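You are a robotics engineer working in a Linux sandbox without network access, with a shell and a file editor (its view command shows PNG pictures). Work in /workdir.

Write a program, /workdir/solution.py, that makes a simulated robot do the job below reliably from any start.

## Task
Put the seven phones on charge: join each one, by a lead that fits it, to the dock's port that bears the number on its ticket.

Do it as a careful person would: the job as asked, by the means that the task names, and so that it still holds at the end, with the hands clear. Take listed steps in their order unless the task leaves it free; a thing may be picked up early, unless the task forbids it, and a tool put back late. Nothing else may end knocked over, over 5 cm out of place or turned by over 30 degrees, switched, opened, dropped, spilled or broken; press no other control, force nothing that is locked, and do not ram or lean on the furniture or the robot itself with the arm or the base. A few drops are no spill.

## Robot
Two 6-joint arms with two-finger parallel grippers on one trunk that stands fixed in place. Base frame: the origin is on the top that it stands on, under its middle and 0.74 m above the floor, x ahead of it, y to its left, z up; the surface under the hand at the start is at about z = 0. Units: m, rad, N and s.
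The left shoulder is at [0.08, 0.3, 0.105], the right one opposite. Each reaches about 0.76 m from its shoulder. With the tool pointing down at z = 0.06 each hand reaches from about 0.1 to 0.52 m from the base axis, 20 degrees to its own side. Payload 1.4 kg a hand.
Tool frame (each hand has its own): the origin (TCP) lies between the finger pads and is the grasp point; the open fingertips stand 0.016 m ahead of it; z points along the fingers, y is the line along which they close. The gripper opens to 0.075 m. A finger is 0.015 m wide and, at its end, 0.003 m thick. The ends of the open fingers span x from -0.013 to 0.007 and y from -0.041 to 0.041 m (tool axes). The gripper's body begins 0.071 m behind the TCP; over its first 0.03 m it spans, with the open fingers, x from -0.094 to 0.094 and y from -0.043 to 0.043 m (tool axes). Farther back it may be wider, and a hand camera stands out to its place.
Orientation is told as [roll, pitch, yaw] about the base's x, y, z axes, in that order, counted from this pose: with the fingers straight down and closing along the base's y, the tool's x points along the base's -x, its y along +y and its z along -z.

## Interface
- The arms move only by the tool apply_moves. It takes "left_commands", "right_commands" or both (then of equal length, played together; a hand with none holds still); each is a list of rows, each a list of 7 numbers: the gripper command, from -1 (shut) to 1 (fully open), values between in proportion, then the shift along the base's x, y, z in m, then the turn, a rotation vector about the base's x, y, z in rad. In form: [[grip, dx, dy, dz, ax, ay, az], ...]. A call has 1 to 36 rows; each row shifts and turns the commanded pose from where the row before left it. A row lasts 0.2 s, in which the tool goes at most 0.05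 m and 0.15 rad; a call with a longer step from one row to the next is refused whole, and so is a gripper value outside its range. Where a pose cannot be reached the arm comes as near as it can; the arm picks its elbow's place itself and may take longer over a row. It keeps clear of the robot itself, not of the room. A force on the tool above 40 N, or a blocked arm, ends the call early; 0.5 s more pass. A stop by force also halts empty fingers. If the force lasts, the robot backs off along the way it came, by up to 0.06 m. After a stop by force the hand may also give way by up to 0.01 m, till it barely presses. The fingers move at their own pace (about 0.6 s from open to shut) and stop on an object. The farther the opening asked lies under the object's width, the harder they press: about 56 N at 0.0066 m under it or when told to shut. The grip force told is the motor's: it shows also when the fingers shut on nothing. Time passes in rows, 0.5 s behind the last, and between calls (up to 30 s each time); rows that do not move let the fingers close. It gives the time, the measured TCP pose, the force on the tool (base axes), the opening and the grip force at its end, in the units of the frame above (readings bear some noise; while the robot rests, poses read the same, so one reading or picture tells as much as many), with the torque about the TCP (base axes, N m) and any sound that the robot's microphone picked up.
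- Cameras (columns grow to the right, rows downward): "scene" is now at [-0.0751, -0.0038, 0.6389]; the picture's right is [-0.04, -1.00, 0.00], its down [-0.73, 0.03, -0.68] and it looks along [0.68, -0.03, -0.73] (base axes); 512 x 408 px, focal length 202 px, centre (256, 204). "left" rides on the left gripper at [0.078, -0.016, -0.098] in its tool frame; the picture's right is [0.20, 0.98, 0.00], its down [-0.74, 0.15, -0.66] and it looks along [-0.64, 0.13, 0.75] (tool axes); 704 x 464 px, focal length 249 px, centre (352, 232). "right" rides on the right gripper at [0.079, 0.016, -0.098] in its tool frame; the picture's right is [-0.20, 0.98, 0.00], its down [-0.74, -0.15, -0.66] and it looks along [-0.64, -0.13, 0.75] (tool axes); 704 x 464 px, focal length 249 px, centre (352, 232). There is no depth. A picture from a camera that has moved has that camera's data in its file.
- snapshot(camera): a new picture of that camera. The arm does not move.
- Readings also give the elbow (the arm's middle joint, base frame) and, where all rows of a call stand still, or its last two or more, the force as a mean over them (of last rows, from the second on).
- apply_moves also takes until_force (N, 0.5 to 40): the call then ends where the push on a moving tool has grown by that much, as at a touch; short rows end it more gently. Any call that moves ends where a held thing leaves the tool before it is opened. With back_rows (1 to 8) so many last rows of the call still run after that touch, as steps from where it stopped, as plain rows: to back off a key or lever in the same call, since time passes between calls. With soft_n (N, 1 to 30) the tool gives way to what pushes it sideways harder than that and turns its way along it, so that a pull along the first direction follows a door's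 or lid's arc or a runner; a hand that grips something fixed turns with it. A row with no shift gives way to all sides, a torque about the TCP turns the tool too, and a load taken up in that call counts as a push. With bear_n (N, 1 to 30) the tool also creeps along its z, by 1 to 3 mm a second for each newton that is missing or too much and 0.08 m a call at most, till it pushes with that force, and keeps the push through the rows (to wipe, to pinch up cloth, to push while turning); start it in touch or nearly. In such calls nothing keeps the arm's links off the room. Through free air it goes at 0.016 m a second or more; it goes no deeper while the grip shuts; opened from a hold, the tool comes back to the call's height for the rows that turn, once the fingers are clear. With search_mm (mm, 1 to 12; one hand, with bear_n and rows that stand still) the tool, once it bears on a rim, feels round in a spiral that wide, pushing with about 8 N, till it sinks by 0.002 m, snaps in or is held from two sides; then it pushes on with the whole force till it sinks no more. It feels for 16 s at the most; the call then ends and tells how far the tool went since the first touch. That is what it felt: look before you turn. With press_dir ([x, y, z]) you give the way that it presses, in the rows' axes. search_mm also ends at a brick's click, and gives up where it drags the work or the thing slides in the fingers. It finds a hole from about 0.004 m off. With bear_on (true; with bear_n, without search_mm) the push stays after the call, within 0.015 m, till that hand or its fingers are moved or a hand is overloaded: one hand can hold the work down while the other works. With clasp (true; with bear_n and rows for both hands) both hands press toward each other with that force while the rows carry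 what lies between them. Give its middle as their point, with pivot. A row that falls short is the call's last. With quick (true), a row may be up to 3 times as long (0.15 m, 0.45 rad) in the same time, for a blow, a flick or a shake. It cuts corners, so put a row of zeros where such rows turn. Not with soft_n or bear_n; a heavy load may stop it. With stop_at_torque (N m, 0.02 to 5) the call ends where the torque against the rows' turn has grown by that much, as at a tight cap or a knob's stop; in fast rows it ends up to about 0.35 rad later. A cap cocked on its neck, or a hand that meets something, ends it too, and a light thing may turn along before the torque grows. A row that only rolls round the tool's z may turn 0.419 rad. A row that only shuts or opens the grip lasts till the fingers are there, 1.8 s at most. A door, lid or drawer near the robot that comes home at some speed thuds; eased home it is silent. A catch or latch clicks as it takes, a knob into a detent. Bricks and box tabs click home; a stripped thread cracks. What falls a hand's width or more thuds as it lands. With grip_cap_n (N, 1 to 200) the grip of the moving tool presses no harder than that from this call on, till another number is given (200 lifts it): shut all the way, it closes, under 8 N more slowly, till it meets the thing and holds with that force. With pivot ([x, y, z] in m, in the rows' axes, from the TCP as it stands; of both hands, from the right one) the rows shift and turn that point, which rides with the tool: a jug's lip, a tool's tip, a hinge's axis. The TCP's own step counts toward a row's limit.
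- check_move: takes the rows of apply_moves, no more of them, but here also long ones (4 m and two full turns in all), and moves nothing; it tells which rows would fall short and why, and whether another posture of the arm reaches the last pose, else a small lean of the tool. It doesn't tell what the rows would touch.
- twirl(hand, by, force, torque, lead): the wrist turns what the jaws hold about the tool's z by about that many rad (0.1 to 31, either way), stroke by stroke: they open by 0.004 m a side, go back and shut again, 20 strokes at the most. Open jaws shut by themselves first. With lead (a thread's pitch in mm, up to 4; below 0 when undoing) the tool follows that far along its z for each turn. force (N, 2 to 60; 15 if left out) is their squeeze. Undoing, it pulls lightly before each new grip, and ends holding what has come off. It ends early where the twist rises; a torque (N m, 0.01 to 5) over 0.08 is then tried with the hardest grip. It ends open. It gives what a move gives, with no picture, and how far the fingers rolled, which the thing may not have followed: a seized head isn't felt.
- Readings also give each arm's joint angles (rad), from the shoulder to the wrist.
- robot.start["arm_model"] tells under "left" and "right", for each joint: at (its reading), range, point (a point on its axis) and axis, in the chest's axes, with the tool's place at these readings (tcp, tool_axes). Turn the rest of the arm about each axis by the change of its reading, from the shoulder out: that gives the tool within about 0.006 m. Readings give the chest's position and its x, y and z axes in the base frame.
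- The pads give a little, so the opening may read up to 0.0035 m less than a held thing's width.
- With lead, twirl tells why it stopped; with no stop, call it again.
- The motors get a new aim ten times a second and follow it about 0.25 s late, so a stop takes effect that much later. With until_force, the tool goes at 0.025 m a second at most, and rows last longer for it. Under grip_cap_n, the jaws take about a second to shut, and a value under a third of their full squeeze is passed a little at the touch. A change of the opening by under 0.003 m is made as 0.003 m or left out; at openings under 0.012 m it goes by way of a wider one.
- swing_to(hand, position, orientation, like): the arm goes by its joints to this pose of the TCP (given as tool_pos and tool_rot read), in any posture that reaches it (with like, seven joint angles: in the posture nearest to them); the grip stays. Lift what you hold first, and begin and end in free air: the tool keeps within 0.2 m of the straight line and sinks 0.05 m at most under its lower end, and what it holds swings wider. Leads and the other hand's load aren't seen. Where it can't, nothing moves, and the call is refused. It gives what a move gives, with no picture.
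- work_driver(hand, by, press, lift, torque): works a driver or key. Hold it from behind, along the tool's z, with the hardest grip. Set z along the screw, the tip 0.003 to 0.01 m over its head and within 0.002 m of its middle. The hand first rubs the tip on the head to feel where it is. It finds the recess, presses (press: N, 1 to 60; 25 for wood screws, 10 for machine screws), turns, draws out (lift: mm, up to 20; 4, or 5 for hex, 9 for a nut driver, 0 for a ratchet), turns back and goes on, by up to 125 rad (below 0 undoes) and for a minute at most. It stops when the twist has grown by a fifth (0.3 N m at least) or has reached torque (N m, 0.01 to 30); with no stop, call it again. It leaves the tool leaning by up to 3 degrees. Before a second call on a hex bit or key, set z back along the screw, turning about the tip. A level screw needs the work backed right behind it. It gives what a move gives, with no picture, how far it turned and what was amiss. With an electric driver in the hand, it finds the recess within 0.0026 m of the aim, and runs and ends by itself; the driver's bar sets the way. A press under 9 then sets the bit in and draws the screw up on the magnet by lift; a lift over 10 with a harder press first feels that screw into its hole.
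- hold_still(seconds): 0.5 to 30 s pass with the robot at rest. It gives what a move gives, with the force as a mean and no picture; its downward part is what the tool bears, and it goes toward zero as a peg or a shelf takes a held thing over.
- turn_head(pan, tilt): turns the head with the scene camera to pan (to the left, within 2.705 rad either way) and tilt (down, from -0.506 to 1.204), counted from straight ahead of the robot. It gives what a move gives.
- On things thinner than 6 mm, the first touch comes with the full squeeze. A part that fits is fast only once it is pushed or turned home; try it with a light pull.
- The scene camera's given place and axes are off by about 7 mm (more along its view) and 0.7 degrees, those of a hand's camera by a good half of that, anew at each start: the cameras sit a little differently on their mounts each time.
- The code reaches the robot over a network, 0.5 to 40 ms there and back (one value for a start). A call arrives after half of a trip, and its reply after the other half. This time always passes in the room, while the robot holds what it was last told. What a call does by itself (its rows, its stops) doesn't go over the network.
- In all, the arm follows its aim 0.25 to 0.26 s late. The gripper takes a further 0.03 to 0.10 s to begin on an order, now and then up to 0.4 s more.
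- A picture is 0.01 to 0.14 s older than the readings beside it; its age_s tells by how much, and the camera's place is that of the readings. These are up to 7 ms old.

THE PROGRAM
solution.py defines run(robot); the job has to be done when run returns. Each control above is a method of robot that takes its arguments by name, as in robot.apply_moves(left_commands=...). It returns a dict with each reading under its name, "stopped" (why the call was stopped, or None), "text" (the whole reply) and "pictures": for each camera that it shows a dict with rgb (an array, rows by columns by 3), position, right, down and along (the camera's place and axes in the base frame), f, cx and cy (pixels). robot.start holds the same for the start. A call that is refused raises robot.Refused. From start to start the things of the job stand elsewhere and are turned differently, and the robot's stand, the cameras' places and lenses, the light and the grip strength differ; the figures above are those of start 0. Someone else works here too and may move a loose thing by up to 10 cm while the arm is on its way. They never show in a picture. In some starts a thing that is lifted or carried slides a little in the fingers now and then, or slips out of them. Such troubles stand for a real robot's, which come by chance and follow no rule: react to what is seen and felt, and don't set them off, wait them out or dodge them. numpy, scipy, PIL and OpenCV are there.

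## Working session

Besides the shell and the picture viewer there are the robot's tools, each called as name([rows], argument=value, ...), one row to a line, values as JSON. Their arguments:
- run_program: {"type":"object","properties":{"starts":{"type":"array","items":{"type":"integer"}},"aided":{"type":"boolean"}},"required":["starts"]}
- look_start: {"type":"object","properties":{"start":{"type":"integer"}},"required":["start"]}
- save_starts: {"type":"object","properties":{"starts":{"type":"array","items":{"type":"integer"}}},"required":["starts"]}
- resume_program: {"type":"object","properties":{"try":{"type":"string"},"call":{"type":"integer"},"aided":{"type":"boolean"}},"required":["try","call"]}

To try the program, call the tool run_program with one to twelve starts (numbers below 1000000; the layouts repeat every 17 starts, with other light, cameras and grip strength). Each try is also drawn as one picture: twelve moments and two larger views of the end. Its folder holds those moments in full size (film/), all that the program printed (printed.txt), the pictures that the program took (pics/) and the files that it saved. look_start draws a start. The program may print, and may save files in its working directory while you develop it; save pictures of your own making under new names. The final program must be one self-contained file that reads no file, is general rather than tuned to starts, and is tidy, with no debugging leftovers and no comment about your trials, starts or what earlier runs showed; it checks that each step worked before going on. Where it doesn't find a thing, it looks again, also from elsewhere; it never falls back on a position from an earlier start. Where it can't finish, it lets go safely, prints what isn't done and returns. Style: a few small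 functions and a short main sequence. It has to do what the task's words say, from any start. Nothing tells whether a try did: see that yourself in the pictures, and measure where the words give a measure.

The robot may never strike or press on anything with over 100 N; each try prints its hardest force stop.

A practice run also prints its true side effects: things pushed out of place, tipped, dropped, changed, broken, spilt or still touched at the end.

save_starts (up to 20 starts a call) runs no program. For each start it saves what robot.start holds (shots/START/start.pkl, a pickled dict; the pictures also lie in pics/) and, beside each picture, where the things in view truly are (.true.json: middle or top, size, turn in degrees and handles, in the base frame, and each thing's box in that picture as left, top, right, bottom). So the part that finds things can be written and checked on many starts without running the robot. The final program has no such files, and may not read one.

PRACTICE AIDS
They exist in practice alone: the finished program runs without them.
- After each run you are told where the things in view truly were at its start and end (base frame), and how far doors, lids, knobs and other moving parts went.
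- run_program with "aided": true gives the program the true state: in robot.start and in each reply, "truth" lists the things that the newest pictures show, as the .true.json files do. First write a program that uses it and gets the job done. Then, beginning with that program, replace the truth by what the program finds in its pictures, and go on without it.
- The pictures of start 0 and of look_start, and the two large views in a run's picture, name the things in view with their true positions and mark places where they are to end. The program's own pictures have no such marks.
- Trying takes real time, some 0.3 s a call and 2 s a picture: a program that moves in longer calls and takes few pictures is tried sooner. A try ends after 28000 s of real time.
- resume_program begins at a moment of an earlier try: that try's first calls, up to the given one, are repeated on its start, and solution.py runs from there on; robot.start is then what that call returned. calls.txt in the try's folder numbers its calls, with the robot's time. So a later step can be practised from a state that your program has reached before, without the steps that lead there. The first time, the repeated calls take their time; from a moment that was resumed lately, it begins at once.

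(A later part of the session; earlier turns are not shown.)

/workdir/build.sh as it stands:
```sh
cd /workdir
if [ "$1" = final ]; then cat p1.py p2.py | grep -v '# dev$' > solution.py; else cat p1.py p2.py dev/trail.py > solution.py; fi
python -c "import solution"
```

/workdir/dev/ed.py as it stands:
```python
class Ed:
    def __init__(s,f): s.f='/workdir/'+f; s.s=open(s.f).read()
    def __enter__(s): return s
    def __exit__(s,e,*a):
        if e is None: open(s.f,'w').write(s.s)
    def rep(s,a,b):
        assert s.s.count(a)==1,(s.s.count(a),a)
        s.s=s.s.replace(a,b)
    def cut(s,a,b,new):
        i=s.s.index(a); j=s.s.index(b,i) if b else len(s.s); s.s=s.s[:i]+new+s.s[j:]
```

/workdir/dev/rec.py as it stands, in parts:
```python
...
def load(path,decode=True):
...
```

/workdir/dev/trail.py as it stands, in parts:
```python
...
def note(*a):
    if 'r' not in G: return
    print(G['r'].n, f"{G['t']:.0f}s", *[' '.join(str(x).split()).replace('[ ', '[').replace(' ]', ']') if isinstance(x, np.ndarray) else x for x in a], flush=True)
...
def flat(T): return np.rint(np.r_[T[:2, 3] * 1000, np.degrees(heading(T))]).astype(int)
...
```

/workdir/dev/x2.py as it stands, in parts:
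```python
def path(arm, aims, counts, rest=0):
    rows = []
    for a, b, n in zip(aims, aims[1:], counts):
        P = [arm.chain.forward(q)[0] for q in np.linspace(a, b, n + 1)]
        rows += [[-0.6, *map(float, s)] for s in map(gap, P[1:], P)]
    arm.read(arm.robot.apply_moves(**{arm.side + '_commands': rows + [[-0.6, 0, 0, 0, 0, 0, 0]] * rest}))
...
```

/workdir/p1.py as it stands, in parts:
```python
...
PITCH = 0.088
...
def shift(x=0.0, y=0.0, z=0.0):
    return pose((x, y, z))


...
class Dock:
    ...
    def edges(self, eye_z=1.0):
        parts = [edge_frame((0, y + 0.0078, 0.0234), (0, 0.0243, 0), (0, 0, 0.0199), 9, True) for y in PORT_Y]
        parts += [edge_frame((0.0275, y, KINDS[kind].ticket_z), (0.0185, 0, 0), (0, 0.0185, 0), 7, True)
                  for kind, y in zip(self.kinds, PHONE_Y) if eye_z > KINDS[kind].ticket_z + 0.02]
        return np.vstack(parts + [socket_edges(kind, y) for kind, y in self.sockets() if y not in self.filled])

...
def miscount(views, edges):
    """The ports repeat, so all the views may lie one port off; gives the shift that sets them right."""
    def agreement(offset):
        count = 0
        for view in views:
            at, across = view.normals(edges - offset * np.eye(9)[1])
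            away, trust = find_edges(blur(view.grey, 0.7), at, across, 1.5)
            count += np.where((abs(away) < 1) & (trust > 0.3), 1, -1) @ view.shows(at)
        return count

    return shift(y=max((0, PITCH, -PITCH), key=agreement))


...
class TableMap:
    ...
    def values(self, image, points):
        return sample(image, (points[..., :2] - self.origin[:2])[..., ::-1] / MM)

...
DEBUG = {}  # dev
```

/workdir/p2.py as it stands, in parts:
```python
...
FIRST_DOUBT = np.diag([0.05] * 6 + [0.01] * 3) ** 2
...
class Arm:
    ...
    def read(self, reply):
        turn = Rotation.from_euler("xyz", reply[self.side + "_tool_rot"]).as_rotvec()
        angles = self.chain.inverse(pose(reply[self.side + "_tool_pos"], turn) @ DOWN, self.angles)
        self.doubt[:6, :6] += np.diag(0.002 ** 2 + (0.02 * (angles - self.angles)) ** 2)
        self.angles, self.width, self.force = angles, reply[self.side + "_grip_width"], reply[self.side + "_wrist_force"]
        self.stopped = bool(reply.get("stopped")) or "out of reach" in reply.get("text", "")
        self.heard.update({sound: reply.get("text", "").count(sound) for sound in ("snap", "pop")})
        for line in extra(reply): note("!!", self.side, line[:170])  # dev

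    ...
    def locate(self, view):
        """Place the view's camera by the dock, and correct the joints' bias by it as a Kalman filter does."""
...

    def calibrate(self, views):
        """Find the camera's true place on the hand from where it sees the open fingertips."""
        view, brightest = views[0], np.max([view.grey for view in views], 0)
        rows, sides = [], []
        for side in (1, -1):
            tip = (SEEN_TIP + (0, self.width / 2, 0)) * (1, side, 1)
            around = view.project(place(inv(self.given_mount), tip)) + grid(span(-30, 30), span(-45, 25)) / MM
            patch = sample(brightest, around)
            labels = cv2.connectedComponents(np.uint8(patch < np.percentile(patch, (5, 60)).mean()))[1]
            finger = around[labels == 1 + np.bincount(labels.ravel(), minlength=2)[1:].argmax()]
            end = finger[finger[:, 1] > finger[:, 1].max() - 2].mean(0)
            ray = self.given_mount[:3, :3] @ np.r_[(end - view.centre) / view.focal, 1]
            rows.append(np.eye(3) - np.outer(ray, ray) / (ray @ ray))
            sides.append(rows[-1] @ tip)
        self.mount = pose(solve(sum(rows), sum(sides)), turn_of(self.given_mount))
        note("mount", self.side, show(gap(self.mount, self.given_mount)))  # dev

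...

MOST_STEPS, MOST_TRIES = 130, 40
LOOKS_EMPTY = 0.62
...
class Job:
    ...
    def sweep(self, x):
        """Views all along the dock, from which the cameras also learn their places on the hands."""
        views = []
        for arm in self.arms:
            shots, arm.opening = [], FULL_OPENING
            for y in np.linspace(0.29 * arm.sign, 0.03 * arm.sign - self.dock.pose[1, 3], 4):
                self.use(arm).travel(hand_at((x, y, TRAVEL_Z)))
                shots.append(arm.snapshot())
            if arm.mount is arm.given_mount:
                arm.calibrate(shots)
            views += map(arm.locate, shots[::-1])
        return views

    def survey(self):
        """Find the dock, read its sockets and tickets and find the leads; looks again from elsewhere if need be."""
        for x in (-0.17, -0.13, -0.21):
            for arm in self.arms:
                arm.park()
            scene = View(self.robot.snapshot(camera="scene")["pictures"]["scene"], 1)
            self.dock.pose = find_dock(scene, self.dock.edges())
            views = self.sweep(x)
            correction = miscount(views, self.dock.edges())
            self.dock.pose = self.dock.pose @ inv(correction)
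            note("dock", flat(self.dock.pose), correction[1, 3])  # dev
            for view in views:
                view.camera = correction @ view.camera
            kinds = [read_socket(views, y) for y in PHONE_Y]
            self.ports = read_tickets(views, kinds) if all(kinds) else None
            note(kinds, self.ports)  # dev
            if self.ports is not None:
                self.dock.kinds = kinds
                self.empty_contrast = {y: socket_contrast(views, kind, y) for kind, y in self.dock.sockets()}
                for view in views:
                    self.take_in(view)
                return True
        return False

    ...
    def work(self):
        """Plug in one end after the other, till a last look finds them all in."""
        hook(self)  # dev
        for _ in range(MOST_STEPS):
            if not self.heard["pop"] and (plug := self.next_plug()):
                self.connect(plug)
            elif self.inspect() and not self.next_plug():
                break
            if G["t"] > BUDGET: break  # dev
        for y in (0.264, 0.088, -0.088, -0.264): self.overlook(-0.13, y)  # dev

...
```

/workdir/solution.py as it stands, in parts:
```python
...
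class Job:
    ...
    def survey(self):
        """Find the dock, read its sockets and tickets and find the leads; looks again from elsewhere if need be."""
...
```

```bash
cd /workdir; for d in runs/030_start*; do echo -n "$d $(ls $d/pics | grep -c 'scene.png') ; "; done; echo; cat runs/030_start206/pics/005_left.json | tr -d '\n ' | cut -c1-600; echo; bash build.sh; cp solution.py tmp/devsol.py; cp tmp/sol_030.py solution.py
cat > tmp/replay.py <<'E'
import sys,json,glob,pickle; sys.path[:0]=['/workdir/tmp','/workdir/dev']
import devsol as S
from devsol import *
class Fake:
    def __init__(s,n,run):
        s.start=pickle.load(open(f'/workdir/shots/{n}/start.pkl','rb')); s.r={k:v for k,v in s.start.items() if k!='pictures'}; s.r['text']=''
        s.files=[f for f in sorted(glob.glob(f'/workdir/runs/{run}_start{n}/pics/*.png'),key=lambda f:int(f.split('/')[-1].split('_')[0])) if '/000_' not in f]
    def apply_moves(s,**k):
        for side in ('left','right'):
            for row in k.get(side+'_commands',[]):
                s.r[side+'_tool_pos']=np.add(s.r[side+'_tool_pos'],row[1:4])
                s.r[side+'_tool_rot']=(Rotation.from_rotvec(row[4:])*Rotation.from_euler('xyz',s.r[side+'_tool_rot'])).as_euler('xyz')
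        return dict(s.r)
    def snapshot(s,camera):
        f=s.files.pop(0); assert camera in f,(f,camera)
        p={k:np.array(v) if isinstance(v,list) else v for k,v in json.load(open(f[:-3]+'json')).items()}; p['rgb']=cv2.imread(f)[...,::-1]
        return {'pictures':{camera:p}}
if __name__=='__main__':
    n=int(sys.argv[1]); S.note=lambda *a:print(*a) if 'saw' not in str(a[0]) else 0
    rt=S.read_tickets; ALL=[]
    def spy(v,k):
        r=rt(v,k); ALL.append((v,k)); print(np.rint(100*DEBUG.get('scores',np.zeros(1))).astype(int)); return r
    S.read_tickets=spy
    job=Job(Fake(n,'030')); job.survey(); pickle.dump(ALL,open(f'/workdir/tmp/sv{n}.pkl','wb'))
E
python tmp/replay.py 206 2>&1 | tail -80; python tmp/replay.py 217 2>&1 | tail -24
```

```text
runs/030_start204 2 ; runs/030_start205 2 ; runs/030_start206 4 ; runs/030_start208 2 ; runs/030_start209 2 ; runs/030_start211 2 ; runs/030_start213 2 ; runs/030_start214 2 ; runs/030_start215 2 ; runs/030_start216 2 ; runs/030_start217 2 ; runs/030_start218 2 ; 
{"position":[0.1953,0.2287,0.2002],"right":[-0.2199,0.9745,-0.0433],"down":[0.5972,0.1696,0.7839],"along":[0.7713,0.1466,-0.6193],"f":249.0,"cx":352.0,"cy":232.0,"age_s":0.028}

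mount left [-3.7  4.1 -2.5  0.  -0.  -0. ]
  wide search
  look left 0.71 [ 8.9 40.9 -1.8 -1.6 -1.   4. ]
  look left 0.77 [ 8.2  1.7  6.3 -0.2  0.3 -0. ]
  look left 0.88 [ 2.   0.5  2.2 -0.1  0.1 -0. ]
  wide search
  look left 0.78 [-1.7 -1.8 -2.4  0.1 -0.9  0.1]
mount right [-6.7 -4.4  2.8  0.  -0.  -0. ]
  wide search
  look right 0.97 [  8.1 -29.6  -2.9  -0.1  -1.9   2.4]
  look right 0.77 [ 8.7 -1.5  5.2  0.2  0.3  0. ]
  look right 0.8 [2.4 0.3 1.1 0.1 0.2 0. ]
  look right 0.89 [ 1.3 -1.2  0.8  0.1 -0.  -0. ]
dock [474 -40   1] 0.0
[[90 86 69 64 33 72 70 55]
 [19 51 48 88 83 74 11 68]
 [28 27 54 49 41 38 37 24]
 [63 91 87 54 55 87 87 77]
 [70 62 43 30 23 89 90 29]
 [26 50 53 68 90 88 19 77]
 [48 67 63 60 73 73 18 91]]
['slim', 'round', 'round', 'slim', 'slim', 'round', 'slim'] None
  look left 0.85 [ 3.3  5.8 -0.6  0.6  0.3 -1.5]
  look left 0.73 [ 1.4  1.1  0.2 -0.  -0.1  0.1]
  look left 0.78 [ 1.3 -0.4  1.4 -0.1  0.1  0. ]
  look left 0.86 [ 1.9 -0.5  1.2 -0.2  0.2 -0. ]
  look right 0.94 [ 1.1  5.9 -1.2 -0.  -0.4 -1.4]
  wide search
  look right 0.86 [-5.   0.3 -1.6  0.1 -0.2 -0. ]
  look right 0.82 [-3.4  0.9  0.6  0.1  0.1  0. ]
  look right 0.96 [1.  0.2 0.9 0.1 0.1 0. ]
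dock [474 -40   0] 0.0
[[92 91 70 65 31 67 69 58]
 [14 51 49 91 87 74 69 69]
 [32 29 59 55 43 39 36 32]
 [65 94 92 55 58 90 89 78]
 [69 63 43 25 17 93 92 31]
 [26 47 48 71 92 91 78 77]
 [58 68 66 64 76 76 91 92]]
['slim', 'round', 'round', 'slim', 'slim', 'round', 'slim'] None
  look left 0.71 [ 0.4  2.2 -0.5  0.1  0.1  0.2]
  look left 0.74 [ 0.4 -0.2  0.2 -0.  -0.   0.2]
  look left 0.76 [ 1.   0.1  1.  -0.1  0.1  0.1]
  look left 0.83 [ 1.  -0.2  1.4 -0.1  0.1 -0. ]
  look right 0.92 [ 0.9 -0.6 -0.9 -0.2 -0.1 -0.1]
  look right 0.82 [ 0.4 -0.3  0.6  0.1  0.1 -0.1]
  look right 0.75 [0.5 0.1 1.  0.1 0.1 0. ]
  look right 0.82 [0.2 0.6 0.3 0.  0.  0.1]
dock [474 -40   0] 0.0
[[91 84 68 66 42 74 71 54]
 [41 52 49 81 75 73 72 69]
 [69 83 75 59 50 51 67 67]
 [69 90 85 53 49 85 85 71]
 [68 59 40 34 20 88 88 36]
 [26 43 58 68 86 83 74 72]
 [68 64 61 60 73 70 88 86]]
['slim', 'round', 'slim', 'slim', 'slim', 'round', 'slim'] [ 0.3  0.   0.2  0.1 -0.1 -0.  -0.2]
mount left [-1.3 -0.6  4.1  0.   0.   0. ]
  look left 0.87 [  7.6 -16.5  -1.4   2.7  -0.1   3.3]
  look left 0.76 [-1.3 -2.1 -1.7 -0.1  0.2  0. ]
  look left 0.94 [ 0.2  0.5  0.5  0.  -0.   0. ]
  look left 0.78 [-0.7  1.2 -0.3  0.1 -0.   0.1]
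mount right [-0.   0.5  2.2 -0.   0.  -0. ]
  wide search
  look right 0.79 [  4.2 -21.1  -1.6  -2.1   0.5   4.4]
  look right 0.82 [ 2.6 -0.1  2.4  0.1  0.2  0. ]
  look right 0.82 [ 2.1  0.8  1.7  0.2  0.4 -0. ]
  look right 0.89 [1.1 0.4 1.4 0.1 0.2 0. ]
dock [462  80   1] 0.0
[[53 90 66 33 30 38 70 57]
 [88 45 64 63 34 34 55 45]
 [36 22 53 38 90 77 24 67]
 [64 65 91 49 58 58 52 75]
 [46 62 43 31 16 19 90 26]
 [34 25 48 45 71 87 19 75]
 [37 51 69 49 60 74 22 91]]
['slim', 'slim', 'round', 'slim', 'slim', 'round', 'slim'] [ 0.2  0.3 -0.   0.1 -0.2 -0.1 -0.3]
```

View /workdir/runs/030_start217/film.png

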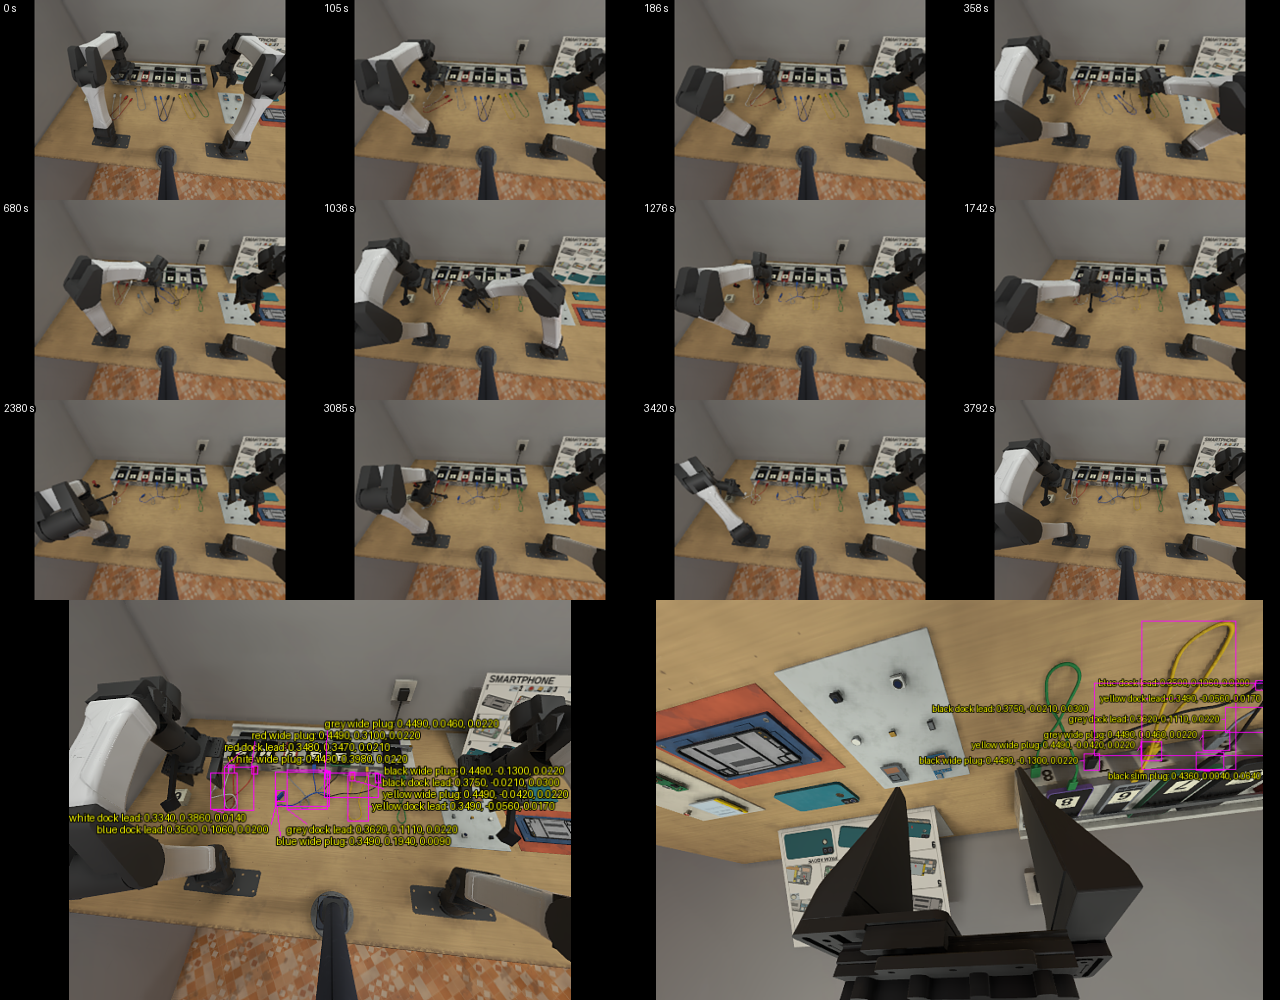

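```bash
cd /workdir; PYTHONPATH=dev python - <<'E'
from ed import Ed
with Ed('p1.py') as e:
    e.rep('''"""The ports repeat, so all the views may lie one port off; gives the shift that sets them right."""''','''"""The ports repeat, so an arm's views may lie one port off; gives the shift in y that sets them right."""''')
    e.rep('''    return shift(y=max((0, PITCH, -PITCH), key=agreement))''','''    note("  miscount", [int(agreement(o)) for o in (0, PITCH, -PITCH)])  # dev
    return max((0, PITCH, -PITCH), key=agreement)''')
with Ed('p2.py') as e:
    e.rep('''    def calibrate(self, views):''','''    def take_bearings(self, views):
        """Place the first views; where they fit better one port over, begin afresh from a guess moved that way."""
        offset = 0.0
        for _ in range(4):
            self.bias, self.doubt = offset * np.eye(9)[7], FIRST_DOUBT.copy()
            error = miscount([self.locate(view) for view in views], self.dock.edges())
            if not error:
                break
            offset += error / 2
        return views

    def calibrate(self, views):''')
    e.rep('''            views += map(arm.locate, shots[::-1])''','''            views += arm.take_bearings(shots[::-1]) if self.ports is None else map(arm.locate, shots[::-1])''')
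    e.cut('            correction = miscount(views','            kinds = [read_socket','''            shared = np.mean([arm.bias[6:] for arm in self.arms], 0)
            self.dock.pose = shift(*-shared) @ self.dock.pose
            for arm in self.arms:
                arm.bias[6:] -= shared
            note("dock", flat(self.dock.pose), shared * 1000)  # dev
''')
    e.rep('''        self.stopped = bool(reply''','''        self.time = reply["t"]
        self.stopped = bool(reply''')
    e.rep("MOST_STEPS, MOST_TRIES = 130, 40","MOST_SECONDS, MOST_TRIES = 1600, 40")
    e.rep("        for _ in range(MOST_STEPS):","        while max(arm.time for arm in self.arms) < MOST_SECONDS:")
    e.rep('''till a last look finds them all in."""''','''till a last look finds them all in or the time is up."""''')
E
bash build.sh; cp solution.py tmp/devsol.py; bash build.sh final
cat > tmp/rp2.py <<'E'
import sys; sys.path.insert(0,'/workdir/tmp')
from replay import *
run,n=sys.argv[1].split('_start'); dy=float(sys.argv[2]) if len(sys.argv)>2 else 0; out=[]
if run!='030':
    import os; st=pickle.load(open(f'/workdir/runs/{sys.argv[1]}/log.pkl','rb'))[2]
    for p in st['pictures'].values(): p['rgb']=cv2.imdecode(p['png'],1)[...,::-1]
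    os.makedirs(f'/workdir/shots/{n}',exist_ok=True); pickle.dump(st,open(f'/workdir/shots/{n}/start.pkl','wb'))
S.note=lambda *a:out.append(' '.join(map(str,a[1:]))) if a[0] in('  miscount','dock') else 0
fd=S.find_dock; S.find_dock=lambda *a:shift(y=dy)@fd(*a); Job.take_in=lambda *a:0
job=Job(Fake(n,run)); job.survey(); print(sys.argv[1:],*out,''.join(k[0] for k in job.dock.kinds),np.rint(4.5-job.ports/PITCH).astype(int),DEBUG['scores'].max(1).min().round(2),job.arms[0].time)
E
nproc; export OMP_NUM_THREADS=1 OPENBLAS_NUM_THREADS=1; (echo 030_start206; echo 030_start217; echo 030_start217 0.088; echo 030_start217 -0.06; ls runs | grep -E '^029') | timeout 100 xargs -P $(nproc) -L1 sh -c 'python tmp/rp2.py $0 $1 2>&1 | tail -1'
```

```text
2
['030_start206'] [960, 764, 1085] [1083, 927, 827] [1245, 894, 958] [470  -1   1] [  4.  -38.6  -1.2] ssrssrs [2 1 5 3 7 6 8] 0.88 0.0
['030_start217'] [1173, 928, 887] [1124, 921, 869] [452  98   1] [  9.7 -17.9  -1. ] ssrssrs [2 1 5 3 7 6 8] 0.87 0.0
['030_start217', '0.088'] [912, 1260, 598] [1256, 1008, 908] [864, 1119, 776] [1122, 919, 867] [453  99   1] [ 9.5 69.4  0.9] ssrssrs [2 1 5 3 7 6 8] 0.87 0.0
['030_start217', '-0.06'] [1027, 856, 1284] [1258, 1010, 912] [915, 594, 1120] [1135, 930, 880] [453  98   1] [  9.2 -78.2  -0.9] ssrssrs [2 1 5 3 7 6 8] 0.87 0.0
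['029_start102'] [997, 781, 759] [1328, 1031, 1076] [455  -9   0] [13.1  8.9  2. ] ssrssrs [2 1 5 3 7 6 8] 0.88 0.0
['029_start103'] [1191, 1005, 1004] [1224, 934, 944] [456 -60   0] [  0.3 -12.5  -0.6] ssrssrs [2 1 5 3 7 6 8] 0.87 0.0
['029_start105'] [1139, 949, 821] [1078, 862, 866] [457  51   1] [ -6.9 -27.5   3.7] ssrssrs [2 1 5 3 7 6 8] 0.88 0.0
['029_start107'] [1247, 1059, 1110] [1237, 919, 920] [461 -61   0] [-17.1 -18.7   1.3] ssrssrs [2 1 5 3 7 6 8] 0.88 0.0
['029_start108'] [1080, 884, 887] [1259, 979, 1043] [447 -11   0] [  8.8 -13.3   2.4] ssrssrs [2 1 5 3 7 6 8] 0.87 0.0
['029_start109'] [1244, 1048, 1057] [1216, 874, 898] [465 -60   0] [-21.1   4.4  -0.5] ssrssrs [2 1 5 3 7 6 8] 0.88 0.0
['029_start110'] [1276, 986, 899] [1159, 946, 937] [462 102   1] [ 6.4 -5.6  5.6] ssrssrs [2 1 5 3 7 6 8] 0.88 0.0
['029_start113'] [1081, 879, 874] [1234, 945, 985] [456 -12   0] [6.  4.5 0.3] ssrssrs [2 1 5 3 7 6 8] 0.89 0.0
['029_start115'] [1282, 1018, 934] [1113, 924, 880] [455  89   0] [ 6.6 -8.5  1.5] ssrssrs [2 1 5 3 7 6 8] 0.89 0.0
['029_start116'] [1419, 1158, 1054] [1103, 876, 884] [463  39   0] [-0.7  0.7  1.6] ssrssrs [2 1 5 3 7 6 8] 0.87 0.0
['029_start117'] [1127, 911, 864] [1355, 1039, 1080] [450   1   1] [24.1 -9.   1.6] ssrssrs [2 1 5 3 7 6 8] 0.87 0.0
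['029_start118'] [1303, 1108, 965] [1197, 968, 950] [469  -9   0] [-13.4 -14.9   2.7] ssrssrs [2 1 5 3 7 6 8] 0.88 0.0
```

```bash
cd /workdir; sed -i 's/MOST_SECONDS, MOST_TRIES = 1600, 40/MOST_SECONDS, MOST_TRIES = 1700, 40/' p2.py; bash build.sh final; grep -nE 'DEBUG|note\(|focus\(|hook\(|G\[|# dev|truth|open\(|MOST_STEPS' solution.py; grep -n 'MOST_SECONDS' solution.py; cp solution.py tmp/sol_031.py
```

```text
850:MOST_SECONDS, MOST_TRIES = 1700, 40
1220:        while max(arm.time for arm in self.arms) < MOST_SECONDS:
```

run_program(starts=[301,302,303,304,305,306,307,308,309,310], aided=false)

```text
start 301: the program ran to its end; ended at 1372 s after 1029 calls; force stops 0; side effects: none; picture: runs/032_start301/film.png
truly, at the start (base frame, m): white dock lead middle [0.178, 0.137, 0.002]; white wide plug middle [0.282, 0.159, 0.004], turned -89.0 degrees; red dock lead middle [0.322, 0.258, 0.002]; red wide plug middle [0.42, 0.22, 0.004], turned -123.0 degrees; red slim plug middle [0.399, 0.185, 0.004], turned -123.0 degrees; grey dock lead middle [0.251, 0.019, 0.002]; grey wide plug middle [0.356, 0.032, 0.004], turned -94.0 degrees; blue dock lead middle [0.32, 0.012, 0.006]; blue slim plug middle [0.42, -0.021, 0.004], turned -97.0 degrees; black dock lead middle [0.257, -0.057, 0.002]; black wide plug middle [0.363, -0.058, 0.004], turned -102.0 degrees; black slim plug middle [0.356, -0.098, 0.004], turned -102.0 degrees; yellow dock lead middle [0.283, -0.228, 0.002]; yellow wide plug middle [0.382, -0.189, 0.004], turned -80.0 degrees; yellow round plug middle [0.391, -0.228, 0.005], turned -80.0 degrees; green dock lead middle [0.253, -0.291, 0.002]
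truly, at the end (base frame, m): white dock lead middle [0.347, 0.235, 0.026]; white wide plug middle [0.449, 0.298, 0.022], turned -90.0 degrees; red dock lead middle [0.351, 0.255, 0.026]; red wide plug middle [0.45, 0.21, 0.022], turned -90.0 degrees; red slim plug middle [0.437, 0.254, 0.064], turned -90.0 degrees; grey dock lead middle [0.351, 0.016, 0.03]; grey wide plug middle [0.45, -0.054, 0.022], turned -90.0 degrees; grey round plug middle [0.439, 0.078, 0.067], turned 90.0 degrees; blue dock lead middle [0.347, 0.049, 0.023]; blue wide plug middle [0.449, 0.122, 0.022], turned -90.0 degrees; blue slim plug middle [0.437, -0.01, 0.064], turned -90.0 degrees; black dock lead middle [0.355, -0.166, 0.031]; black wide plug middle [0.449, -0.23, 0.022], turned -90.0 degrees; black slim plug middle [0.437, -0.098, 0.064], turned -90.0 degrees; yellow dock lead middle [0.344, -0.157, 0.022]; yellow wide plug middle [0.45, -0.142, 0.022], turned -90.0 degrees

start 302: the program ran to its end; ended at 1044 s after 865 calls; force stops 0; side effects: none; picture: runs/032_start302/film.png
truly, at the start (base frame, m): white dock lead middle [0.257, 0.336, 0.003]; white wide plug middle [0.354, 0.379, 0.004], turned -81.0 degrees; white slim plug middle [0.363, 0.339, 0.004], turned -78.0 degrees; red dock lead middle [0.241, 0.313, 0.004]; red wide plug middle [0.346, 0.294, 0.004], turned -112.0 degrees; red slim plug middle [0.33, 0.256, 0.004], turned -108.0 degrees; grey dock lead middle [0.325, 0.189, 0.002]; grey wide plug middle [0.415, 0.244, 0.004], turned -69.0 degrees; grey round plug middle [0.431, 0.208, 0.005], turned -69.0 degrees; blue dock lead middle [0.263, 0.044, 0.003]; blue wide plug middle [0.358, 0.095, 0.004], turned -73.0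 degrees; black dock lead middle [0.267, 0.016, 0.005]; black wide plug middle [0.372, 0.008, 0.004], turned -105.0 degrees; yellow dock lead middle [0.295, -0.123, 0.002]; yellow wide plug middle [0.387, -0.07, 0.004], turned -71.0 degrees; yellow round plug middle [0.402, -0.107, 0.005], turned -71.0 degrees
truly, at the end (base frame, m): white dock lead middle [0.347, 0.334, 0.023]; white wide plug middle [0.449, 0.398, 0.022], turned -90.0 degrees; white slim plug middle [0.437, 0.266, 0.064], turned -90.0 degrees; red dock lead middle [0.346, 0.332, 0.024]; red wide plug middle [0.448, 0.31, 0.021], turned -90.0 degrees; red slim plug middle [0.437, 0.354, 0.065], turned -90.0 degrees; grey dock lead middle [0.359, 0.11, 0.03]; grey wide plug middle [0.449, 0.046, 0.022], turned -90.0 degrees; blue dock lead middle [0.401, 0.102, 0.024]; blue wide plug middle [0.45, 0.222, 0.022], turned -90.0 degrees; blue slim plug middle [0.436, 0.089, 0.064], turned -82.0 degrees; black dock lead middle [0.373, -0.044, 0.022]; black wide plug middle [0.449, -0.13, 0.022], turned -90.0 degrees; black slim plug middle [0.437, 0.002, 0.064], turned -90.0 degrees; yellow dock lead middle [0.347, -0.059, 0.019]; yellow wide plug middle [0.45, -0.042, 0.022], turned -90.0 degrees

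start 303: the program ran to its end; ended at 967 s after 840 calls; force stops 1, the hardest at 40 N; side effects: none; picture: runs/032_start303/film.png
truly, at the start (base frame, m): white dock lead middle [0.263, 0.324, 0.002]; white wide plug middle [0.368, 0.308, 0.004], turned -110.0 degrees; white slim plug middle [0.355, 0.27, 0.004], turned -110.0 degrees; red dock lead middle [0.208, 0.172, 0.003]; red wide plug middle [0.309, 0.214, 0.004], turned -78.0 degrees; grey dock lead middle [0.32, 0.169, 0.002]; grey wide plug middle [0.426, 0.17, 0.004], turned -100.0 degrees; grey round plug middle [0.421, 0.13, 0.005], turned -99.0 degrees; blue dock lead middle [0.259, -0.018, 0.002]; blue wide plug middle [0.345, 0.043, 0.004], turned -65.0 degrees; black dock lead middle [0.3, -0.101, 0.002]; black wide plug middle [0.39, -0.045, 0.004], turned -69.0 degrees; black slim plug middle [0.405, -0.082, 0.004], turned -69.0 degrees; yellow dock lead middle [0.318, -0.192, 0.003]; yellow wide plug middle [0.39, -0.126, 0.004], turned -69.0 degrees; yellow round plug middle [0.43, -0.16, 0.005], turned -69.0 degrees
truly, at the end (base frame, m): white dock lead middle [0.346, 0.284, 0.024]; white wide plug middle [0.45, 0.348, 0.022], turned -90.0 degrees; white slim plug middle [0.437, 0.216, 0.064], turned -90.0 degrees; red dock lead middle [0.347, 0.273, 0.026]; red wide plug middle [0.45, 0.26, 0.022], turned -90.0 degrees; red slim plug middle [0.437, 0.304, 0.065], turned -90.0 degrees; grey dock lead middle [0.382, 0.092, 0.059]; grey wide plug middle [0.449, -0.004, 0.023], turned -91.0 degrees; blue dock lead middle [0.362, 0.12, 0.044]; blue wide plug middle [0.449, 0.172, 0.022], turned -89.0 degrees; blue slim plug middle [0.437, 0.04,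 0.064], turned -90.0 degrees; black dock lead middle [0.358, -0.113, 0.025]; black wide plug middle [0.45, -0.18, 0.022], turned -90.0 degrees; black slim plug middle [0.437, -0.048, 0.064], turned -90.0 degrees; yellow dock lead middle [0.361, -0.145, 0.021]; yellow wide plug middle [0.449, -0.092, 0.022], turned -90.0 degrees

start 304: the program ran to its end; ended at 1573 s after 1328 calls; force stops 0; side effects: none; picture: runs/032_start304/film.png
truly, at the start (base frame, m): white dock lead middle [0.282, 0.287, 0.002]; white wide plug middle [0.388, 0.288, 0.004], turned -100.0 degrees; white slim plug middle [0.381, 0.249, 0.004], turned -101.0 degrees; red dock lead middle [0.325, 0.197, 0.002]; red wide plug middle [0.431, 0.194, 0.004], turned -103.0 degrees; red slim plug middle [0.423, 0.155, 0.004], turned -103.0 degrees; grey dock lead middle [0.299, 0.072, 0.002]; grey wide plug middle [0.402, 0.096, 0.004], turned -88.0 degrees; grey round plug middle [0.406, 0.056, 0.005], turned -88.0 degrees; blue dock lead middle [0.317, -0.044, 0.002]; blue wide plug middle [0.397, 0.01, 0.004], turned -50.0 degrees; blue slim plug middle [0.423, -0.02, 0.004], turned -50.0 degrees; black dock lead middle [0.291, -0.096, 0.002]; black wide plug middle [0.392, -0.064, 0.004], turned -83.0 degrees; black slim plug middle [0.398, -0.103, 0.004], turned -83.0 degrees; yellow dock lead middle [0.31, -0.257, 0.002]
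truly, at the end (base frame, m): white dock lead middle [0.346, 0.234, 0.024]; white wide plug middle [0.45, 0.298, 0.022], turned -90.0 degrees; red dock lead middle [0.347, 0.221, 0.025]; red wide plug middle [0.449, 0.21, 0.022], turned -90.0 degrees; red slim plug middle [0.437, 0.254, 0.065], turned -90.0 degrees; grey dock lead middle [0.36, 0.012, 0.025]; grey wide plug middle [0.449, -0.054, 0.022], turned -90.0 degrees; grey round plug middle [0.439, 0.078, 0.066], turned -90.0 degrees; blue dock lead middle [0.351, 0.067, 0.024]; blue wide plug middle [0.45, 0.122, 0.022], turned -90.0 degrees; blue slim plug middle [0.437, -0.01, 0.064], turned -90.0 degrees; black dock lead middle [0.359, -0.171, 0.035]; black wide plug middle [0.449, -0.23, 0.023], turned -90.0 degrees; black slim plug middle [0.437, -0.098, 0.064], turned -90.0 degrees; yellow dock lead middle [0.343, -0.156, 0.023]; yellow wide plug middle [0.449, -0.142, 0.022], turned -90.0 degrees

start 305: the program ran to its end; ended at 876 s after 743 calls; force stops 0; side effects: none; picture: runs/032_start305/film.png
truly, at the start (base frame, m): white dock lead middle [0.249, 0.28, 0.002]; white wide plug middle [0.351, 0.251, 0.004], turned -117.0 degrees; white slim plug middle [0.333, 0.215, 0.004], turned -117.0 degrees; red dock lead middle [0.321, 0.197, 0.002]; red wide plug middle [0.427, 0.209, 0.004], turned -122.0 degrees; red slim plug middle [0.406, 0.175, 0.004], turned -122.0 degrees; grey dock lead middle [0.305, 0.053, 0.002]; grey wide plug middle [0.403, 0.08, 0.004], turned -76.0 degrees; grey round plug middle [0.415, 0.041, 0.005], turned -76.0 degrees; blue dock lead middle [0.243, 0.013, 0.002]; blue wide plug middle [0.35, 0.028, 0.004], turned -87.0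 degrees; black dock lead middle [0.304, -0.05, 0.003]; black wide plug middle [0.414, -0.059, 0.004], turned -100.0 degrees; black slim plug middle [0.397, -0.094, 0.004], turned -102.0 degrees; yellow dock lead middle [0.317, -0.112, 0.002]; yellow wide plug middle [0.414, -0.149, 0.004], turned -119.0 degrees
truly, at the end (base frame, m): white dock lead middle [0.348, 0.236, 0.021]; white wide plug middle [0.45, 0.298, 0.022], turned -90.0 degrees; red dock lead middle [0.351, 0.218, 0.032]; red wide plug middle [0.449, 0.209, 0.022], turned -86.0 degrees; red slim plug middle [0.437, 0.254, 0.064], turned -90.0 degrees; grey dock lead middle [0.363, 0.02, 0.029]; grey wide plug middle [0.45, -0.054, 0.022], turned -90.0 degrees; grey round plug middle [0.439, 0.078, 0.067], turned -90.0 degrees; blue dock lead middle [0.349, 0.05, 0.019]; blue wide plug middle [0.449, 0.121, 0.023], turned -86.0 degrees; blue slim plug middle [0.435, -0.011, 0.064], turned -84.0 degrees; black dock lead middle [0.355, -0.166, 0.03]; black wide plug middle [0.45, -0.23, 0.022], turned -90.0 degrees; black slim plug middle [0.437, -0.098, 0.064], turned -90.0 degrees; yellow dock lead middle [0.344, -0.159, 0.022]; yellow wide plug middle [0.449, -0.142, 0.022], turned -90.0 degrees

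start 306: the program ran to its end; ended at 997 s after 844 calls; force stops 0; side effects: none; picture: runs/032_start306/film.png
truly, at the start (base frame, m): white dock lead middle [0.201, 0.233, 0.002]; white wide plug middle [0.306, 0.244, 0.004], turned -95.0 degrees; white slim plug middle [0.303, 0.205, 0.004], turned -95.0 degrees; red dock lead middle [0.295, 0.15, 0.002]; red wide plug middle [0.392, 0.191, 0.004], turned -75.0 degrees; red slim plug middle [0.402, 0.152, 0.004], turned -78.0 degrees; grey dock lead middle [0.301, 0.078, 0.002]; grey wide plug middle [0.402, 0.095, 0.004], turned -88.0 degrees; grey round plug middle [0.409, 0.058, 0.005], turned -96.0 degrees; blue dock lead middle [0.285, -0.004, 0.003]; blue wide plug middle [0.389, 0.017, 0.004], turned -90.0 degrees; blue slim plug middle [0.39, -0.023, 0.004], turned -90.0 degrees; black dock lead middle [0.235, -0.04, 0.002]; black wide plug middle [0.336, -0.009, 0.004], turned -84.0 degrees; black slim plug middle [0.341, -0.049, 0.004], turned -84.0 degrees; yellow dock lead middle [0.279, -0.236, 0.003]
truly, at the end (base frame, m): white dock lead middle [0.346, 0.234, 0.024]; white wide plug middle [0.45, 0.298, 0.022], turned -90.0 degrees; red dock lead middle [0.347, 0.222, 0.025]; red wide plug middle [0.45, 0.21, 0.022], turned -90.0 degrees; red slim plug middle [0.437, 0.254, 0.065], turned -90.0 degrees; grey dock lead middle [0.36, 0.016, 0.025]; grey wide plug middle [0.45, -0.054, 0.022], turned -90.0 degrees; grey round plug middle [0.439, 0.078, 0.066], turned -90.0 degrees; blue dock lead middle [0.348, 0.057, 0.022]; blue wide plug middle [0.449, 0.122, 0.022], turned -90.0 degrees; blue slim plug middle [0.437, -0.01, 0.064], turned -90.0 degrees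; black dock lead middle [0.358, -0.164, 0.026]; black wide plug middle [0.45, -0.23, 0.022], turned -90.0 degrees; black slim plug middle [0.437, -0.098, 0.064], turned -90.0 degrees; yellow dock lead middle [0.363, -0.2, 0.017]; yellow wide plug middle [0.449, -0.142, 0.022], turned -90.0 degrees

start 307: the program ran to its end; ended at 984 s after 771 calls; force stops 1, the hardest at 40 N; side effects: none; picture: runs/032_start307/film.png
truly, at the start (base frame, m): white dock lead middle [0.325, 0.306, 0.002]; white wide plug middle [0.426, 0.275, 0.004], turned -119.0 degrees; white slim plug middle [0.408, 0.239, 0.004], turned -119.0 degrees; red dock lead middle [0.308, 0.2, 0.002]; red wide plug middle [0.413, 0.195, 0.004], turned -104.0 degrees; red slim plug middle [0.404, 0.156, 0.004], turned -104.0 degrees; grey dock lead middle [0.24, -0.051, 0.002]; grey wide plug middle [0.321, 0.018, 0.004], turned -61.0 degrees; blue dock lead middle [0.333, -0.101, 0.003]; blue wide plug middle [0.409, -0.028, 0.004], turned -62.0 degrees; blue slim plug middle [0.429, -0.063, 0.004], turned -62.0 degrees; black dock lead middle [0.238, -0.138, 0.002]; black wide plug middle [0.342, -0.116, 0.004], turned -89.0 degrees; black slim plug middle [0.343, -0.156, 0.004], turned -89.0 degrees; yellow dock lead middle [0.318, -0.208, 0.002]; yellow wide plug middle [0.424, -0.214, 0.004], turned -104.0 degrees
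truly, at the end (base frame, m): white dock lead middle [0.346, 0.184, 0.024]; white wide plug middle [0.449, 0.248, 0.022], turned -90.0 degrees; white slim plug middle [0.437, 0.116, 0.064], turned -90.0 degrees; red dock lead middle [0.346, 0.176, 0.026]; red wide plug middle [0.45, 0.16, 0.022], turned -90.0 degrees; red slim plug middle [0.437, 0.204, 0.064], turned -90.0 degrees; grey dock lead middle [0.362, -0.042, 0.026]; grey wide plug middle [0.45, -0.104, 0.022], turned -90.0 degrees; grey round plug middle [0.439, 0.028, 0.066], turned -90.0 degrees; blue dock lead middle [0.375, -0.036, 0.022]; blue wide plug middle [0.449, 0.072, 0.022], turned -89.0 degrees; blue slim plug middle [0.437, -0.06, 0.064], turned -90.0 degrees; black dock lead middle [0.379, -0.179, 0.029]; black wide plug middle [0.45, -0.28, 0.022], turned -90.0 degrees; black slim plug middle [0.437, -0.148, 0.064], turned -88.0 degrees; yellow dock lead middle [0.35, -0.199, 0.018]

start 308: the program ran to its end; ended at 853 s after 713 calls; force stops 0; side effects: none; picture: runs/032_start308/film.png
truly, at the start (base frame, m): white dock lead middle [0.251, 0.224, 0.003]; white wide plug middle [0.334, 0.286, 0.004], turned -64.0 degrees; white slim plug middle [0.355, 0.252, 0.004], turned -68.0 degrees; red dock lead middle [0.244, 0.172, 0.003]; red wide plug middle [0.349, 0.177, 0.004], turned -96.0 degrees; red slim plug middle [0.346, 0.138, 0.004], turned -99.0 degrees; grey dock lead middle [0.318, 0.073, 0.002]; grey wide plug middle [0.421, 0.096, 0.004], turned -89.0 degrees; grey round plug middle [0.424, 0.056, 0.005], turned -89.0 degrees; blue dock lead middle [0.265, -0.01, 0.002]; blue wide plug middle [0.364, 0.027, 0.004], turned -80.0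 degrees; black dock lead middle [0.328, 0.023, 0.007]; black wide plug middle [0.423, -0.017, 0.004], turned -123.0 degrees; black slim plug middle [0.402, -0.051, 0.004], turned -123.0 degrees; yellow dock lead middle [0.28, -0.131, 0.002]; yellow wide plug middle [0.377, -0.173, 0.004], turned -124.0 degrees
truly, at the end (base frame, m): white dock lead middle [0.347, 0.242, 0.027]; white wide plug middle [0.449, 0.298, 0.022], turned -90.0 degrees; red dock lead middle [0.346, 0.221, 0.03]; red wide plug middle [0.448, 0.209, 0.022], turned -88.0 degrees; red slim plug middle [0.437, 0.254, 0.065], turned -90.0 degrees; grey dock lead middle [0.36, 0.015, 0.026]; grey wide plug middle [0.45, -0.054, 0.022], turned -90.0 degrees; grey round plug middle [0.439, 0.078, 0.066], turned -90.0 degrees; blue dock lead middle [0.348, 0.056, 0.022]; blue wide plug middle [0.45, 0.122, 0.022], turned -90.0 degrees; blue slim plug middle [0.437, -0.01, 0.064], turned -90.0 degrees; black dock lead middle [0.36, -0.171, 0.033]; black wide plug middle [0.45, -0.23, 0.022], turned -90.0 degrees; black slim plug middle [0.437, -0.098, 0.064], turned -90.0 degrees; yellow dock lead middle [0.343, -0.161, 0.022]; yellow wide plug middle [0.45, -0.142, 0.022], turned -90.0 degrees

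start 309: the program ran to its end; ended at 871 s after 771 calls; force stops 0; side effects: none; picture: runs/032_start309/film.png
truly, at the start (base frame, m): white dock lead middle [0.27, 0.379, 0.002]; white wide plug middle [0.374, 0.356, 0.004], turned -114.0 degrees; white slim plug middle [0.359, 0.319, 0.004], turned -114.0 degrees; red dock lead middle [0.219, 0.219, 0.002]; red wide plug middle [0.325, 0.226, 0.004], turned -97.0 degrees; red slim plug middle [0.321, 0.186, 0.004], turned -97.0 degrees; grey dock lead middle [0.31, 0.159, 0.002]; grey wide plug middle [0.416, 0.138, 0.004], turned -128.0 degrees; grey round plug middle [0.393, 0.105, 0.005], turned -128.0 degrees; blue dock lead middle [0.317, 0.012, 0.002]; blue wide plug middle [0.417, 0.049, 0.004], turned -80.0 degrees; blue slim plug middle [0.421, 0.01, 0.004], turned -81.0 degrees; black dock lead middle [0.305, -0.046, 0.002]; black wide plug middle [0.41, -0.033, 0.004], turned -92.0 degrees; black slim plug middle [0.408, -0.073, 0.004], turned -96.0 degrees; yellow dock lead middle [0.254, -0.146, 0.002]
truly, at the end (base frame, m): white dock lead middle [0.346, 0.284, 0.026]; white wide plug middle [0.45, 0.348, 0.022], turned -90.0 degrees; white slim plug middle [0.437, 0.216, 0.064], turned -90.0 degrees; red dock lead middle [0.346, 0.278, 0.025]; red wide plug middle [0.45, 0.26, 0.022], turned -90.0 degrees; red slim plug middle [0.437, 0.304, 0.064], turned -90.0 degrees; grey dock lead middle [0.363, 0.07, 0.028]; grey wide plug middle [0.45, -0.004, 0.022], turned -90.0 degrees; blue dock lead middle [0.348, 0.107, 0.019]; blue wide plug middle [0.449, 0.172, 0.022], turned -90.0 degrees; blue slim plug middle [0.437, 0.04, 0.064], turned -90.0 degrees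; black dock lead middle [0.356, -0.117, 0.032]; black wide plug middle [0.45, -0.18, 0.022], turned -90.0 degrees; black slim plug middle [0.437, -0.048, 0.064], turned -90.0 degrees; yellow dock lead middle [0.344, -0.111, 0.022]; yellow wide plug middle [0.449, -0.092, 0.022], turned -90.0 degrees

start 310: the program ran to its end; ended at 909 s after 793 calls; force stops 1, the hardest at 40 N; side effects: none; picture: runs/032_start310/film.png
truly, at the start (base frame, m): white dock lead middle [0.202, 0.233, 0.002]; white wide plug middle [0.305, 0.257, 0.004], turned -88.0 degrees; white slim plug middle [0.307, 0.218, 0.004], turned -88.0 degrees; red dock lead middle [0.315, 0.184, 0.002]; red wide plug middle [0.418, 0.209, 0.004], turned -87.0 degrees; red slim plug middle [0.421, 0.169, 0.004], turned -87.0 degrees; grey dock lead middle [0.293, 0.089, 0.002]; grey wide plug middle [0.399, 0.087, 0.004], turned -102.0 degrees; grey round plug middle [0.393, 0.048, 0.005], turned -102.0 degrees; blue dock lead middle [0.273, -0.058, 0.004]; blue wide plug middle [0.346, 0.02, 0.004], turned -56.0 degrees; black dock lead middle [0.309, -0.062, 0.002]; black wide plug middle [0.413, -0.086, 0.004], turned -114.0 degrees; black slim plug middle [0.397, -0.122, 0.004], turned -111.0 degrees; yellow dock lead middle [0.236, -0.228, 0.002]; yellow wide plug middle [0.323, -0.168, 0.004], turned -66.0 degrees
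truly, at the end (base frame, m): white dock lead middle [0.346, 0.234, 0.024]; white wide plug middle [0.45, 0.298, 0.022], turned -90.0 degrees; red dock lead middle [0.347, 0.22, 0.026]; red wide plug middle [0.45, 0.21, 0.022], turned -90.0 degrees; red slim plug middle [0.437, 0.254, 0.064], turned -90.0 degrees; grey dock lead middle [0.362, 0.02, 0.027]; grey wide plug middle [0.45, -0.054, 0.022], turned -90.0 degrees; grey round plug middle [0.439, 0.078, 0.067], turned -90.0 degrees; blue dock lead middle [0.349, 0.054, 0.02]; blue wide plug middle [0.449, 0.121, 0.023], turned -86.0 degrees; blue slim plug middle [0.437, -0.01, 0.064], turned -91.0 degrees; black dock lead middle [0.355, -0.167, 0.031]; black wide plug middle [0.45, -0.23, 0.022], turned -90.0 degrees; black slim plug middle [0.437, -0.098, 0.064], turned -90.0 degrees; yellow dock lead middle [0.344, -0.16, 0.021]; yellow wide plug middle [0.45, -0.142, 0.022], turned -90.0 degrees
```

```bash
cd /workdir; cat > tmp/endsheet.py <<'E'
import glob,cv2,numpy as np
def row(n):
    fs=sorted(glob.glob(f'runs/032_start{n}/pics/*.png'),key=lambda f:int(f.split('/')[-1].split('_')[0]))[-8:]
    out=[]
    for f in (fs[1],fs[3],fs[5]):
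        im=cv2.imread(f)[::-1,::-1][115:305,110:590]
        im=cv2.resize(np.uint8(255*(im/255)**.7),None,fx=1.36,fy=1.36,interpolation=cv2.INTER_CUBIC); cv2.putText(im,f'{n} {f.split("/")[-1]}',(3,250),0,.55,(0,0,255),2); out.append(im)
    return np.hstack(out)
cv2.imwrite('tmp/a.png',np.vstack([row(n) for n in range(301,306)])); cv2.imwrite('tmp/b.png',np.vstack([row(n) for n in range(306,311)]))
E
python tmp/endsheet.py; wc -c runs/032_*/printed.txt | tail -1; grep -vE '^[0-9]+ [0-9.]+ s (apply_moves|snapshot)$' runs/032_*/calls.txt | cut -c1-170 | head -40
```

```text
0 total
```

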